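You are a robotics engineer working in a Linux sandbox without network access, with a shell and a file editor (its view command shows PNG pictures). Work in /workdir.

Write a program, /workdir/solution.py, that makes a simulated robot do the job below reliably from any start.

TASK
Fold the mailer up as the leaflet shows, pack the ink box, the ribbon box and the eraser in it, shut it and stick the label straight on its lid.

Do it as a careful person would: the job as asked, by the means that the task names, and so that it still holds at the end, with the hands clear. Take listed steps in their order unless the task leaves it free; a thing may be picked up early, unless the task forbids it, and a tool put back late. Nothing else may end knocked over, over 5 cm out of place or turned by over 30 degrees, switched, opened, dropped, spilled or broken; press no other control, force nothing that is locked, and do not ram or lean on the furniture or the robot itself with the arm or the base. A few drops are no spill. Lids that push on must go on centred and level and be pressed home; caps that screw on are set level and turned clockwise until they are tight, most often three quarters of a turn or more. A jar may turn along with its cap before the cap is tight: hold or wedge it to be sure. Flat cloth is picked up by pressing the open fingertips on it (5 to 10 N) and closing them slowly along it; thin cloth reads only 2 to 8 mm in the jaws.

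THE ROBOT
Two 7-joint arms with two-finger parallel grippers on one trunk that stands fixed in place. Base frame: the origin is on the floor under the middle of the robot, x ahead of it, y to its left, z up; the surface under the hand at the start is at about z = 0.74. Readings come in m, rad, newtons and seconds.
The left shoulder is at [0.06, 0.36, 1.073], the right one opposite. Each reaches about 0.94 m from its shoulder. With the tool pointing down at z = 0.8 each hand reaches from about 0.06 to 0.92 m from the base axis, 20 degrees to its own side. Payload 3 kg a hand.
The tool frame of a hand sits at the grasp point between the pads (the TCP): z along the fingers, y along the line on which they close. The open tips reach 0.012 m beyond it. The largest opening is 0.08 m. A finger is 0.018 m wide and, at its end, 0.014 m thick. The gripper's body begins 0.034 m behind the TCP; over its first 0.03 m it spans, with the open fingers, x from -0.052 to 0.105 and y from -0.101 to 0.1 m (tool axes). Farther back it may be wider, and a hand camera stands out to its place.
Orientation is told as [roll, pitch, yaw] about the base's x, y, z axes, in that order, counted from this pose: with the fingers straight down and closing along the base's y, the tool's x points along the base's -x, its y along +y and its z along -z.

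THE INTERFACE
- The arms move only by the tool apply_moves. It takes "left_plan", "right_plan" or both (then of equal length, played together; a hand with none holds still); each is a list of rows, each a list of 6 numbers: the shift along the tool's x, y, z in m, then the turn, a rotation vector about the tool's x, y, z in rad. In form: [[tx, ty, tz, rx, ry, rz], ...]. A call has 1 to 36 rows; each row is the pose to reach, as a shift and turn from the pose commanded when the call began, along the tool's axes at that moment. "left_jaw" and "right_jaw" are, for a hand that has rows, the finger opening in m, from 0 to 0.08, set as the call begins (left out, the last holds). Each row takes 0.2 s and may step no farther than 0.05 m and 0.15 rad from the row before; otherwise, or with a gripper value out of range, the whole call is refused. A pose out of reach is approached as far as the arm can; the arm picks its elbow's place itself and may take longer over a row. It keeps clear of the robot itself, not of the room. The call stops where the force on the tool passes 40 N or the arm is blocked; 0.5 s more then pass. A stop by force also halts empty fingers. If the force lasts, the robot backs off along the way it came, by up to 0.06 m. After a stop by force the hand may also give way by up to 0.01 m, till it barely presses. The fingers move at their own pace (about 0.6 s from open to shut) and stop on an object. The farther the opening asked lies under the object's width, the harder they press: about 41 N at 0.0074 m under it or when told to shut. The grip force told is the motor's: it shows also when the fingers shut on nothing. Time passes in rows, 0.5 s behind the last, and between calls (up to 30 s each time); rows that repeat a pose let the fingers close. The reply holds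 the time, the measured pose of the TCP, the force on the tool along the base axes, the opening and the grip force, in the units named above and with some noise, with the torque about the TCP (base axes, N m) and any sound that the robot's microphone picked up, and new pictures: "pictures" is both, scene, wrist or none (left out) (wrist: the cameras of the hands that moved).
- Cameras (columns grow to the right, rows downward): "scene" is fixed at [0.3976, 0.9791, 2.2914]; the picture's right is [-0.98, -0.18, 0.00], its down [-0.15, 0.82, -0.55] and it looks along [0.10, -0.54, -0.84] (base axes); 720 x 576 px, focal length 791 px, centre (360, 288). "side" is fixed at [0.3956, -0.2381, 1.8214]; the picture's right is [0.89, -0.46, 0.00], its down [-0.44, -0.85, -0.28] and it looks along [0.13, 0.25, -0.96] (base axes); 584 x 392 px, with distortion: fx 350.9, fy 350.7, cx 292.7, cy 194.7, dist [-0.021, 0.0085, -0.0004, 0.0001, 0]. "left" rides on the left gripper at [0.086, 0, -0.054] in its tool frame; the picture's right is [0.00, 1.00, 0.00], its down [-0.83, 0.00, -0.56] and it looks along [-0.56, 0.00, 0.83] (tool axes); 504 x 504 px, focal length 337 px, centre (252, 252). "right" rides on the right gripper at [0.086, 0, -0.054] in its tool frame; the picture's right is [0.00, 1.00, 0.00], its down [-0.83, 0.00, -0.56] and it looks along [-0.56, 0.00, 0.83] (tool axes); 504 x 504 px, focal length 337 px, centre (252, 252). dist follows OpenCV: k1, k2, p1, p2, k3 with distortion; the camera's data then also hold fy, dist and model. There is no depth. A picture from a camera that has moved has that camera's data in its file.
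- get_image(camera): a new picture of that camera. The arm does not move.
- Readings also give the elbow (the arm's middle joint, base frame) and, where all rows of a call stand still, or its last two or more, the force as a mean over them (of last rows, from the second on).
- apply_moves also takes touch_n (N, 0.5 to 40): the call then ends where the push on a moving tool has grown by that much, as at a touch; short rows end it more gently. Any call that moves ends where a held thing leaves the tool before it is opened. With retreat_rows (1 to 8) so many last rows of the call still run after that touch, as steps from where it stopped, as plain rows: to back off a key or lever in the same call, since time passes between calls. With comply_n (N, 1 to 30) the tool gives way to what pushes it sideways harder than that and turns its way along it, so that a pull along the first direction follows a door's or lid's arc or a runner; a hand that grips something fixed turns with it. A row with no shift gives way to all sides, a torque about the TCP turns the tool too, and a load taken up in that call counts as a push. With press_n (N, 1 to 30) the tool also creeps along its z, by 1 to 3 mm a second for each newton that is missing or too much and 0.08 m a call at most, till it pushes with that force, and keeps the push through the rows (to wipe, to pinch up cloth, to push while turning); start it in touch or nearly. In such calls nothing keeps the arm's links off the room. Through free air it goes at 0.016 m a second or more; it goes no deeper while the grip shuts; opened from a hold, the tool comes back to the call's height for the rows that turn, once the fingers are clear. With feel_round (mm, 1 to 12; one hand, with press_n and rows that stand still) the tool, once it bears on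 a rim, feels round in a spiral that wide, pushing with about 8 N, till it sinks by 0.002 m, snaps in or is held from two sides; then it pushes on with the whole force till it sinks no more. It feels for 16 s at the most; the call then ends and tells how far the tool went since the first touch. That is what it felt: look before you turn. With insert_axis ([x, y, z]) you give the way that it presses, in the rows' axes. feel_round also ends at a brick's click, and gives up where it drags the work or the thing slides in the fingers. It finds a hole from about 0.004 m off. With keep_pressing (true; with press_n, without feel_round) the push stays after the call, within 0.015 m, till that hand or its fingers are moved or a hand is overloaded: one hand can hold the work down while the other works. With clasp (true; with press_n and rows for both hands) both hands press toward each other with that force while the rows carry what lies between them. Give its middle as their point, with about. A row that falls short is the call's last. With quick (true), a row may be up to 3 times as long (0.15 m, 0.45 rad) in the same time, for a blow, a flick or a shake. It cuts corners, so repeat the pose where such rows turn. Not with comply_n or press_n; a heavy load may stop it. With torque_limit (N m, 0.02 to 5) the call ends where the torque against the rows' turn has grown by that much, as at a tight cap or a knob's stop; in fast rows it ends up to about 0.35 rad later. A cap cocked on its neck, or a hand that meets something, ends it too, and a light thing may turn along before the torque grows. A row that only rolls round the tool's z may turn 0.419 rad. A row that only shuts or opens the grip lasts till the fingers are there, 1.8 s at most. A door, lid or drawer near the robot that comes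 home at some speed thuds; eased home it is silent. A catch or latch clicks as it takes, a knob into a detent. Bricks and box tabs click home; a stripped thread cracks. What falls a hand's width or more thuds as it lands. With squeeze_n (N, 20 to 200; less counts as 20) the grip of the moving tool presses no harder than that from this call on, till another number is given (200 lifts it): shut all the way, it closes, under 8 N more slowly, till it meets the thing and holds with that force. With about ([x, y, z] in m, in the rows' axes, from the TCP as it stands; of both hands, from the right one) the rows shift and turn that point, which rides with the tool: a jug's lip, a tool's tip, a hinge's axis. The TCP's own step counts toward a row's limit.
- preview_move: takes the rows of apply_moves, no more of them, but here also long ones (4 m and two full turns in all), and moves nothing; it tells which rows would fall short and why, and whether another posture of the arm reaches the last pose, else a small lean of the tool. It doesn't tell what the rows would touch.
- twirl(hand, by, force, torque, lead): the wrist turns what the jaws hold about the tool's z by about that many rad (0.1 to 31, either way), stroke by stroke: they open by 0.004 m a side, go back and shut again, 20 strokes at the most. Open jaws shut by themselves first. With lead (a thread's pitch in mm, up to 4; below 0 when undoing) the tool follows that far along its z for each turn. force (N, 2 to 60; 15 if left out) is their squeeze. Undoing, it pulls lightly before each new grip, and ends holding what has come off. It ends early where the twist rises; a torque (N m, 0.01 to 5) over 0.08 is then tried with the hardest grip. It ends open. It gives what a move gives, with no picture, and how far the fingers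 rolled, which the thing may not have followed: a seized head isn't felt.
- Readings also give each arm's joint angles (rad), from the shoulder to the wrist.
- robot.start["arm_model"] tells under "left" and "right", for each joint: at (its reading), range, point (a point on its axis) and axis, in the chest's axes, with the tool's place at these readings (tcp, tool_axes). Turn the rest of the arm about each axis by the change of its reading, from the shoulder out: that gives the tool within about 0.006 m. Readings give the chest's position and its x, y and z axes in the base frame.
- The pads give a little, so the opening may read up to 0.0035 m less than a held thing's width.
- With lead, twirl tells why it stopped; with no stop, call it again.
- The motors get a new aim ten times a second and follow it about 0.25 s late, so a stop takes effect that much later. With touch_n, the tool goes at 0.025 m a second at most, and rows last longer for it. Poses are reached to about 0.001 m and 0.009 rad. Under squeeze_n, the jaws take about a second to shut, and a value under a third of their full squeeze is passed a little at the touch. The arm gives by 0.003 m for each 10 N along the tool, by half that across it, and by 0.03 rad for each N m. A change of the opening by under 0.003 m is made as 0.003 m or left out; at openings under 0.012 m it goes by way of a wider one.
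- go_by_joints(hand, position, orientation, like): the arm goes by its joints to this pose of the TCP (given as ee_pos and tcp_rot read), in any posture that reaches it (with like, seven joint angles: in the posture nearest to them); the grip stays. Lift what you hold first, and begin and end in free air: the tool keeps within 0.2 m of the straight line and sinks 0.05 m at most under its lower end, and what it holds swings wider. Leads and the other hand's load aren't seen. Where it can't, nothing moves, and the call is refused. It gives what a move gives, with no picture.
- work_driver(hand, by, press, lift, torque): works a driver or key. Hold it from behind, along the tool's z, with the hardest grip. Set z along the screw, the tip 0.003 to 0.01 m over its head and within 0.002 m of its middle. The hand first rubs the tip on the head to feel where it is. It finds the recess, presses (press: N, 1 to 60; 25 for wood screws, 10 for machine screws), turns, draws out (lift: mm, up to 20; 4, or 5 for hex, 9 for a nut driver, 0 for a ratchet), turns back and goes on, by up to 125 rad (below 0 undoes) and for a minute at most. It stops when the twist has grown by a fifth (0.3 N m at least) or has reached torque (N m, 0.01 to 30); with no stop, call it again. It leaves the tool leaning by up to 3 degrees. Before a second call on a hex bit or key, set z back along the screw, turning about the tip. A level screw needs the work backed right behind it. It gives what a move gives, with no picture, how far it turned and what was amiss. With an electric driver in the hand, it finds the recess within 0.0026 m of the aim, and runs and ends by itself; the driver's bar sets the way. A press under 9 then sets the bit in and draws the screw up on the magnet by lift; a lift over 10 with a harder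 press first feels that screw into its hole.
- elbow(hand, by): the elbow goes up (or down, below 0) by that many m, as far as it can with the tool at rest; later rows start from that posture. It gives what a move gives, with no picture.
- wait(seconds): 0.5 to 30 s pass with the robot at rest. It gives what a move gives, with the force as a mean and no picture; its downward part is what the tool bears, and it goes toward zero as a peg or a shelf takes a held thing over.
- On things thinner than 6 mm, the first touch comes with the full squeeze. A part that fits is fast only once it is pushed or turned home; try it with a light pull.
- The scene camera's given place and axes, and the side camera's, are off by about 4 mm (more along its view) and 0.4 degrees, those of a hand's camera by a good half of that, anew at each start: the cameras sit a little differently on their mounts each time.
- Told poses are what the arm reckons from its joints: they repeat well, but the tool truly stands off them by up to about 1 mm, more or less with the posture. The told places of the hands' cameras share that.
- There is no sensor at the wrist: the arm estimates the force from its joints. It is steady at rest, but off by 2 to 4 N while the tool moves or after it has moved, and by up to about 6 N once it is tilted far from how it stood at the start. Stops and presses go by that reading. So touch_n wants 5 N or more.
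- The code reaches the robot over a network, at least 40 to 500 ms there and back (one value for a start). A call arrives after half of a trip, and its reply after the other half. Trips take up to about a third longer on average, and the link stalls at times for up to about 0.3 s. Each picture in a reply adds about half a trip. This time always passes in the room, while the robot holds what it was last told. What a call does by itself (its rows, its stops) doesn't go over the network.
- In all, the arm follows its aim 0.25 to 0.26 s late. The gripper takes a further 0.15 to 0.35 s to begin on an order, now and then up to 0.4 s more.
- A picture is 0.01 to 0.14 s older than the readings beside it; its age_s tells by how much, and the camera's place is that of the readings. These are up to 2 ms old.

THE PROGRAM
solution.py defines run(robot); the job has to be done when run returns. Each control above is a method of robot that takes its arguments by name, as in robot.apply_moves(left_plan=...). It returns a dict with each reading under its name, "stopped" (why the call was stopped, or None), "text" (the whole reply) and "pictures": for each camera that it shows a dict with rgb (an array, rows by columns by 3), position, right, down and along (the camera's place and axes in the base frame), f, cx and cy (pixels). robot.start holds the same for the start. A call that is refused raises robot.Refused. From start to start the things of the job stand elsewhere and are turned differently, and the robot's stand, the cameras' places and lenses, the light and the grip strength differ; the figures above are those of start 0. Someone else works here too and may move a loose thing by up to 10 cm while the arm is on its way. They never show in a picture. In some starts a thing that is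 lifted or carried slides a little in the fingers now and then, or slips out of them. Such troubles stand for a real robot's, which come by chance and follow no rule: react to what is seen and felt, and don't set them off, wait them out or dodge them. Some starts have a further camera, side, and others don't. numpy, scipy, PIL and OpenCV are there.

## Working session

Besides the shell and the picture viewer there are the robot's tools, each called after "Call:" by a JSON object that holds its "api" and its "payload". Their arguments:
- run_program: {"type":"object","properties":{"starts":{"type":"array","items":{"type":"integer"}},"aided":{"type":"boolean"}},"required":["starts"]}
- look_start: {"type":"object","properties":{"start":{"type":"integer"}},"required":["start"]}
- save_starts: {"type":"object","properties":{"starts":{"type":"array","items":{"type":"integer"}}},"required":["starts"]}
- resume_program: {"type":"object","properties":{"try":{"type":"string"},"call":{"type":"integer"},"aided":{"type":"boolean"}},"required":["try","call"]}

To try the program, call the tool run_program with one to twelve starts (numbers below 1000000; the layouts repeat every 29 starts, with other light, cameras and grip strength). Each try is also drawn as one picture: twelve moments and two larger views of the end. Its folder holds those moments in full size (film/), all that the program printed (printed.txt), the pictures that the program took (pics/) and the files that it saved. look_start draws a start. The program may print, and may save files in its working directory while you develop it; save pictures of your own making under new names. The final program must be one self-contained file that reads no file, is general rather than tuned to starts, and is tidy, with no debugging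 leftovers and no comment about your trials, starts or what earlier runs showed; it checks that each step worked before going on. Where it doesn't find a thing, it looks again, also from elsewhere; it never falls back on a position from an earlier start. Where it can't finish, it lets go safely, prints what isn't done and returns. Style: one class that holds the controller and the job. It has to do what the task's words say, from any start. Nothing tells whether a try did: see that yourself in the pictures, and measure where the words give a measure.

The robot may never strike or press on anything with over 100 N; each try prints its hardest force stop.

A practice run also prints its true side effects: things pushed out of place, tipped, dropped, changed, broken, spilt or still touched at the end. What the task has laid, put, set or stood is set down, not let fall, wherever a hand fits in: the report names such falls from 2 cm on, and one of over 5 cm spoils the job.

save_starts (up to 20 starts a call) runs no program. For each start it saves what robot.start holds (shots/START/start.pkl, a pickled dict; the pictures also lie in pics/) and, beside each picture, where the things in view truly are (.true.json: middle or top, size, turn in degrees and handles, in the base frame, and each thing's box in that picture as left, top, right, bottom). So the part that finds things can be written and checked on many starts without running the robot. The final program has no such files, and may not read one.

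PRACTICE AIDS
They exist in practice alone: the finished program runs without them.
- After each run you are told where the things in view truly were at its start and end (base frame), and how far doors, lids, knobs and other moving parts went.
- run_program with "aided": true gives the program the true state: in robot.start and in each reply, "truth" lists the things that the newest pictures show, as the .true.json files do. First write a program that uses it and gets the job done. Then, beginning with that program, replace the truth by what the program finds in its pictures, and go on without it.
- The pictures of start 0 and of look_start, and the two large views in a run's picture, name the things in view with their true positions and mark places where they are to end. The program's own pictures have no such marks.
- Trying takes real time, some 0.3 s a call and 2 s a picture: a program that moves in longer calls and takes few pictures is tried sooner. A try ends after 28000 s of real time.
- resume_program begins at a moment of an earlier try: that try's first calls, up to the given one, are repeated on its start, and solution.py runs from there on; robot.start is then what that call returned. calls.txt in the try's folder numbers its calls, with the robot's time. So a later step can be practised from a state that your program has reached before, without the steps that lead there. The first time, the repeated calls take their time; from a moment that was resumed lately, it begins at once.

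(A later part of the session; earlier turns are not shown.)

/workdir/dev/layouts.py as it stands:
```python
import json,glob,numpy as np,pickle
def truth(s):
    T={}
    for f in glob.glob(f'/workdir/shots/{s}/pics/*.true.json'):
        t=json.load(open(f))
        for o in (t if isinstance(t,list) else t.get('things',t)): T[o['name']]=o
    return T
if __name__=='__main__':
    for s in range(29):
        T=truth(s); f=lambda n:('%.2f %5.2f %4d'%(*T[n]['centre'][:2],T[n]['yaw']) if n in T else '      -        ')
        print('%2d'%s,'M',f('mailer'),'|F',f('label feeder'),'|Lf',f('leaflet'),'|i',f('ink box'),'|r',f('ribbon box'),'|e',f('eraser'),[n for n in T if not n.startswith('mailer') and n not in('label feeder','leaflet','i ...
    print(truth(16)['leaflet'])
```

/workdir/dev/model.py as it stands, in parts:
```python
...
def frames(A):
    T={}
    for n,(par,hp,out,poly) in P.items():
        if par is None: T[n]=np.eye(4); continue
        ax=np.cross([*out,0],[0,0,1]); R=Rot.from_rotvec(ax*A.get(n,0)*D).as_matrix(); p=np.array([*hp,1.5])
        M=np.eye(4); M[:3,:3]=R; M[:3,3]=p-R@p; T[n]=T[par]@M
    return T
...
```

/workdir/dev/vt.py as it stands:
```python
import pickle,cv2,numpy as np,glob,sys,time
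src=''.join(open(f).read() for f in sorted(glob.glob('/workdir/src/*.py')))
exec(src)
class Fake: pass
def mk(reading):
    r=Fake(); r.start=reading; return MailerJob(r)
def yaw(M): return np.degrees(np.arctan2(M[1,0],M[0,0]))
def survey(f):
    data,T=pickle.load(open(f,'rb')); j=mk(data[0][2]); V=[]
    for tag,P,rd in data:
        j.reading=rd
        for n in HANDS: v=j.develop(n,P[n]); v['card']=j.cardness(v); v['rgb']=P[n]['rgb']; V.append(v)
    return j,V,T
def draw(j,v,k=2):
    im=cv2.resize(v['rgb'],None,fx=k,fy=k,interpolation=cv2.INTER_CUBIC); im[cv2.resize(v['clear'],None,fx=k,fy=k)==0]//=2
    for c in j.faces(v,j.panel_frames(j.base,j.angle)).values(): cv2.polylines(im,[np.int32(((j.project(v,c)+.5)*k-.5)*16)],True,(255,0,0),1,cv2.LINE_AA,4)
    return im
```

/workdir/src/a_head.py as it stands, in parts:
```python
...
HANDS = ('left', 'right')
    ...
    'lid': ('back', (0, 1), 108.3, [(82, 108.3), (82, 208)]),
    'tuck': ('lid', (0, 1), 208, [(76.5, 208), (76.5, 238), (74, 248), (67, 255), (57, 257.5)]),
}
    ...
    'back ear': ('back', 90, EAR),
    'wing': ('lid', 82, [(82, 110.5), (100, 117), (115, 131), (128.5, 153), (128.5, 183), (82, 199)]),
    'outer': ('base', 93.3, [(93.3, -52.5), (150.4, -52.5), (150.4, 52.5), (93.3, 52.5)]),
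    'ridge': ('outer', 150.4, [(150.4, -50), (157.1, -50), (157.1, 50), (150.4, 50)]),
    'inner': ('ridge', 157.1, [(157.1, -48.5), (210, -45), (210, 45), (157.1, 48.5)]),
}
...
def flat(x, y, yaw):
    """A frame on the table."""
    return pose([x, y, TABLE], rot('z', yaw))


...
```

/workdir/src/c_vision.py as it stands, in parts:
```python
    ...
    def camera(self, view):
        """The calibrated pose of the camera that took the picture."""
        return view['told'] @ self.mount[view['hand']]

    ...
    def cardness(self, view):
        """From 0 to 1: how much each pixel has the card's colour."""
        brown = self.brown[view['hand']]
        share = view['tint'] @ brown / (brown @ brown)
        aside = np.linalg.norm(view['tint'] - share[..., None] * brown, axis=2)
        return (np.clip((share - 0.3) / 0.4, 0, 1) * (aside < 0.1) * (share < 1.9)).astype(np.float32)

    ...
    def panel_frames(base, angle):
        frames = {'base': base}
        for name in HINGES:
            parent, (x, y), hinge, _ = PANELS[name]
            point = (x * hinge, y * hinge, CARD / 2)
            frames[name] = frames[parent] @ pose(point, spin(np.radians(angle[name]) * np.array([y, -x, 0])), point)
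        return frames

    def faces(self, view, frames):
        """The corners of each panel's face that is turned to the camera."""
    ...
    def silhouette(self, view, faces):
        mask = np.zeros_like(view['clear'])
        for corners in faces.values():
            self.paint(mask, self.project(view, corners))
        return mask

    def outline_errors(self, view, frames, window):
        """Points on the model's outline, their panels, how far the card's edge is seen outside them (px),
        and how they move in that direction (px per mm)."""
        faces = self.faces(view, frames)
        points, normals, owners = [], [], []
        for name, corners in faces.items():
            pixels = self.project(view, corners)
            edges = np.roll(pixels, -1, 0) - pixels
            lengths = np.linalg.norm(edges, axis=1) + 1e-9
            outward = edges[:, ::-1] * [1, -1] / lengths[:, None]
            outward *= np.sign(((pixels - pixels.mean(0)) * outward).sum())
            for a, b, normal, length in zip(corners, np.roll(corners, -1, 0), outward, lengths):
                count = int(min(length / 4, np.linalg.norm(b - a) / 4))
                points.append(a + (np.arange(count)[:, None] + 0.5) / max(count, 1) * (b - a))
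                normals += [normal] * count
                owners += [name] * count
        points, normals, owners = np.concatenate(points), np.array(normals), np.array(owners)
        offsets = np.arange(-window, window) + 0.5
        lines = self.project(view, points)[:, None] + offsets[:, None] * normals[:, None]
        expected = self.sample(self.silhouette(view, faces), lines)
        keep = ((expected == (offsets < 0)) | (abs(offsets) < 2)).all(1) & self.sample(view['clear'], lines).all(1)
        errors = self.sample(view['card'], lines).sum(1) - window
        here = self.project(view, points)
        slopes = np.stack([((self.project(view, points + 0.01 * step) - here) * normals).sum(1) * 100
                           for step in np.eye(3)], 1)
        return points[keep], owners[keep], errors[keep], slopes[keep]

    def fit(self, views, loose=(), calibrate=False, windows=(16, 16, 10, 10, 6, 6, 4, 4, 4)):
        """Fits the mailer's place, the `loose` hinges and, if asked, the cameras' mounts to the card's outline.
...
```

View /workdir/tmp/a.png

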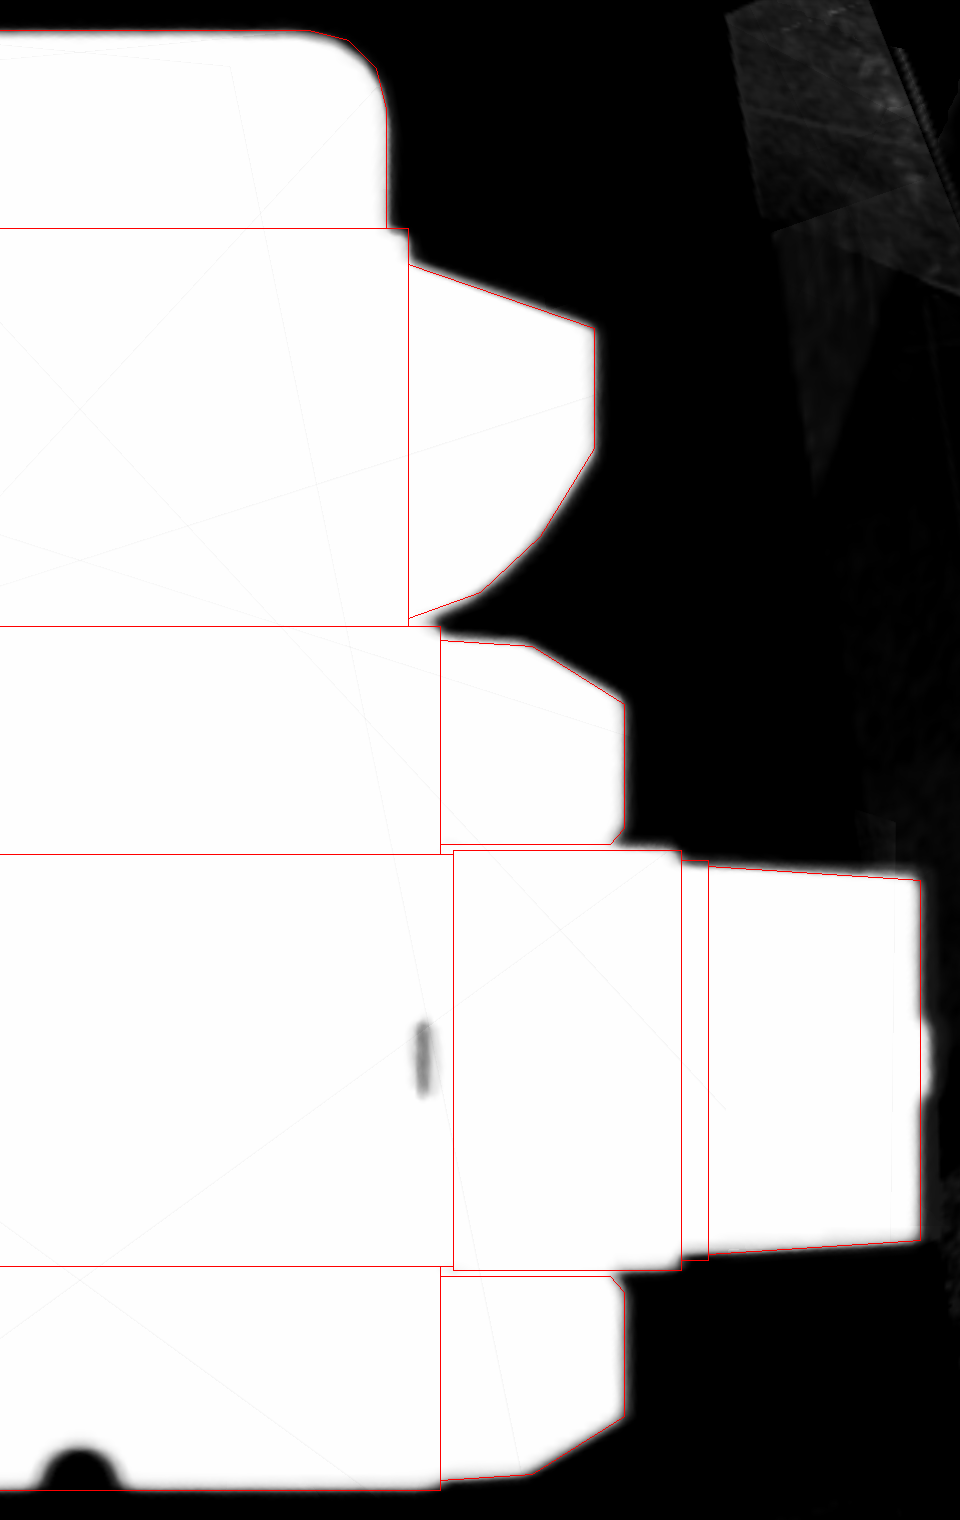

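```bash
cd /workdir; python3 - <<'E'
s=open('src/a_head.py').read()
s=s.replace("(76.5, 238), (74, 248), (67, 255), (57, 257.5)","(76.5, 236), (74.5, 244.5), (70, 250.5), (62, 255.5), (54, 257)")
s=s.replace("(82, 110.5), (100, 117), (115, 131), (128.5, 153)","(82, 110), (90, 111.5), (99, 116), (108, 123.5), (120, 138), (128.5, 152)")
s=s.replace("(157.1, -48.5), (210, -45), (210, 45), (157.1, 48.5)","(157.1, -48.3), (210, -45.7), (210, 45.7), (157.1, 48.3)").replace("(150.4, -50), (157.1, -50), (157.1, 50), (150.4, 50)","(150.4, -48.5), (157.1, -48.5), (157.1, 48.5), (150.4, 48.5)")
open('src/a_head.py','w').write(s)
s=open('src/c_vision.py').read()
s=s.replace("""        return points[keep],""","""        across = np.array([frames[name][:3, 2] for name in owners])
        across *= np.sign(((points - self.camera(view)[:3, 3]) * across).sum(1, keepdims=True))
        errors -= np.maximum((slopes * across).sum(1), 0) * DEPTH + BIAS
        return points[keep],""")
open('src/c_vision.py','w').write(s)
E
cat > tmp/t.py <<'E'
exec(open('/workdir/dev/vt.py').read())
np.set_printoptions(precision=1,suppress=True,linewidth=150)
for f in sorted(glob.glob('runs/078*/survey.pkl')):
  for DEPTH,BIAS in ((0,0),(0,.25),(1.5,0),(3,0),(3,-.2)):
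    j,V,T=survey(f); m=T['mailer']; j.base=flat(m['centre'][0]*1e3+5,m['centre'][1]*1e3-5,m['yaw']+2)
    for v in V[2:4]:
        mk_=cv2.erode(j.silhouette(v,j.faces(v,j.panel_frames(j.base,j.angle)))*v['clear'],np.ones((15,15),'u1'))>0
        j.brown[v['hand']]=np.median(v['tint'][mk_],axis=0)
    for v in V: v['card']=j.cardness(v)
    t=time.time(); q=j.fit(V,calibrate=True); q=j.fit(V,calibrate=True,windows=(4,4,4))
    print(DEPTH,BIAS,round(q,3),j.base[:2,3]-np.array(m['centre'][:2])*1e3,'med',np.median(j.spread).round(2),'mad',np.median(abs(j.spread)).round(2),[j.mount[n][:3,3] for n in HANDS])
    B=j.base.copy()
    for v in V: j.base=B.copy(); j.fit([v],windows=(4,4,4)); print((j.base[:2,3]-B[:2,3]),end='')
    print()
E
python3 tmp/t.py
```

```text
0 0 0.908 [-0.5 -2. ] med 0.23 mad 0.5 [array([-4.5,  2.6,  4.4]), array([-0.1, -0.8,  1.1])]
[-0.9  0.6][-0.2  0.1][ 0.8 -0. ][ 2.  -1.8][-3.   0.5][-0.4 -0.2][ 0.2 -0.1][0.1 0.3]
0 0.25 0.91 [-0.3 -2. ] med 0.17 mad 0.44 [array([-4.2,  2.7,  3.6]), array([-0.4, -0.2,  0.5])]
[-0.7  0.5][0.  0.1][ 0.7 -0.1][ 1.9 -1.8][-2.9  0.5][-0.4 -0.2][ 0.1 -0. ][-0.   0.2]
1.5 0 0.909 [-0.5 -1.9] med 0.17 mad 0.46 [array([-4.4,  2.2,  4.1]), array([-0.3, -0.8,  1.2])]
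[-0.8  0.6][0.1 0.1][ 0.7 -0.1][ 2.1 -1.9][-2.8  0.4][-0.3 -0.2][ 0.1 -0. ][0.  0.2]
3 0 0.914 [-0.7 -1.6] med 0.11 mad 0.4 [array([-4.2,  1.7,  3.7]), array([-0.3, -1.1,  1.4])]
[-0.6  0.7][0.2 0.2][ 0.7 -0.1][ 2.2 -2. ][-2.3  0.3][-0.2 -0.1][0. 0.][-0.   0.2]
3 -0.2 0.905 [-0.7 -1.7] med 0.16 mad 0.46 [array([-4.5,  1.5,  4.4]), array([-0.2, -1.4,  1.8])]
[-0.7  0.8][0.1 0.1][ 0.8 -0.1][ 2.3 -2. ][-2.6  0.4][-0.2 -0.1][ 0. -0.][0.  0.2]
0 0 0.933 [-1.8  0.2] med 0.15 mad 0.41 [array([-0.1,  1.4, -0.6]), array([ 3.7, -4.7,  1.5])]
[-1.5 -0.2][-0.7 -0.2][0.6 0.2][ 0.8 -0.1][-0.4  0.1][-0.6 -1.7][0.7 0.4][ 0.3 -0.2]
0 0.25 0.94 [-1.5  0.5] med 0.13 mad 0.37 [array([ 0.4,  1. , -1.3]), array([ 4.2, -4.5,  0.7])]
[-1.3 -0.2][-0.5 -0. ][0.6 0.1][ 0.8 -0. ][-0.3  0.1][-0.6 -1.9][0.5 0.4][ 0.2 -0.2]
1.5 0 0.952 [-1.5  0.3] med 0.12 mad 0.38 [array([ 0.5,  0.7, -0.6]), array([ 3.8, -4.9,  1.7])]
[-1.2 -0.2][-0.5  0.1][0.6 0.3][ 0.7 -0.1][-0.4  0.1][-0.5 -1.5][0.6 0.6][ 0.3 -0.2]
3 0 0.963 [-1.4  0.5] med 0.08 mad 0.36 [array([ 0.6, -0.1, -0.7]), array([ 3.9, -5. ,  2.1])]
[-0.9 -0.2][-0.4  0.4][0.5 0.3][ 0.7 -0.2][-0.4  0.1][-0.4 -1.1][0.4 0.5][ 0.4 -0.1]
3 -0.2 0.957 [-1.5  0.1] med 0.12 mad 0.37 [array([0.8, 0.4, 0. ]), array([ 3.4, -5.1,  2.6])]
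[-1.  -0.1][-0.5  0.2][0.5 0.4][ 0.7 -0.2][-0.5  0. ][-0.3 -0.8][0.6 0.9][ 0.4 -0.1]
```

```bash
cd /workdir; python3 dev/tops.py; python3 -c "
from PIL import Image; i=Image.open('/workdir/tmp/a.png'); print(i.size)"
```

```text
(1890, 1215)
```

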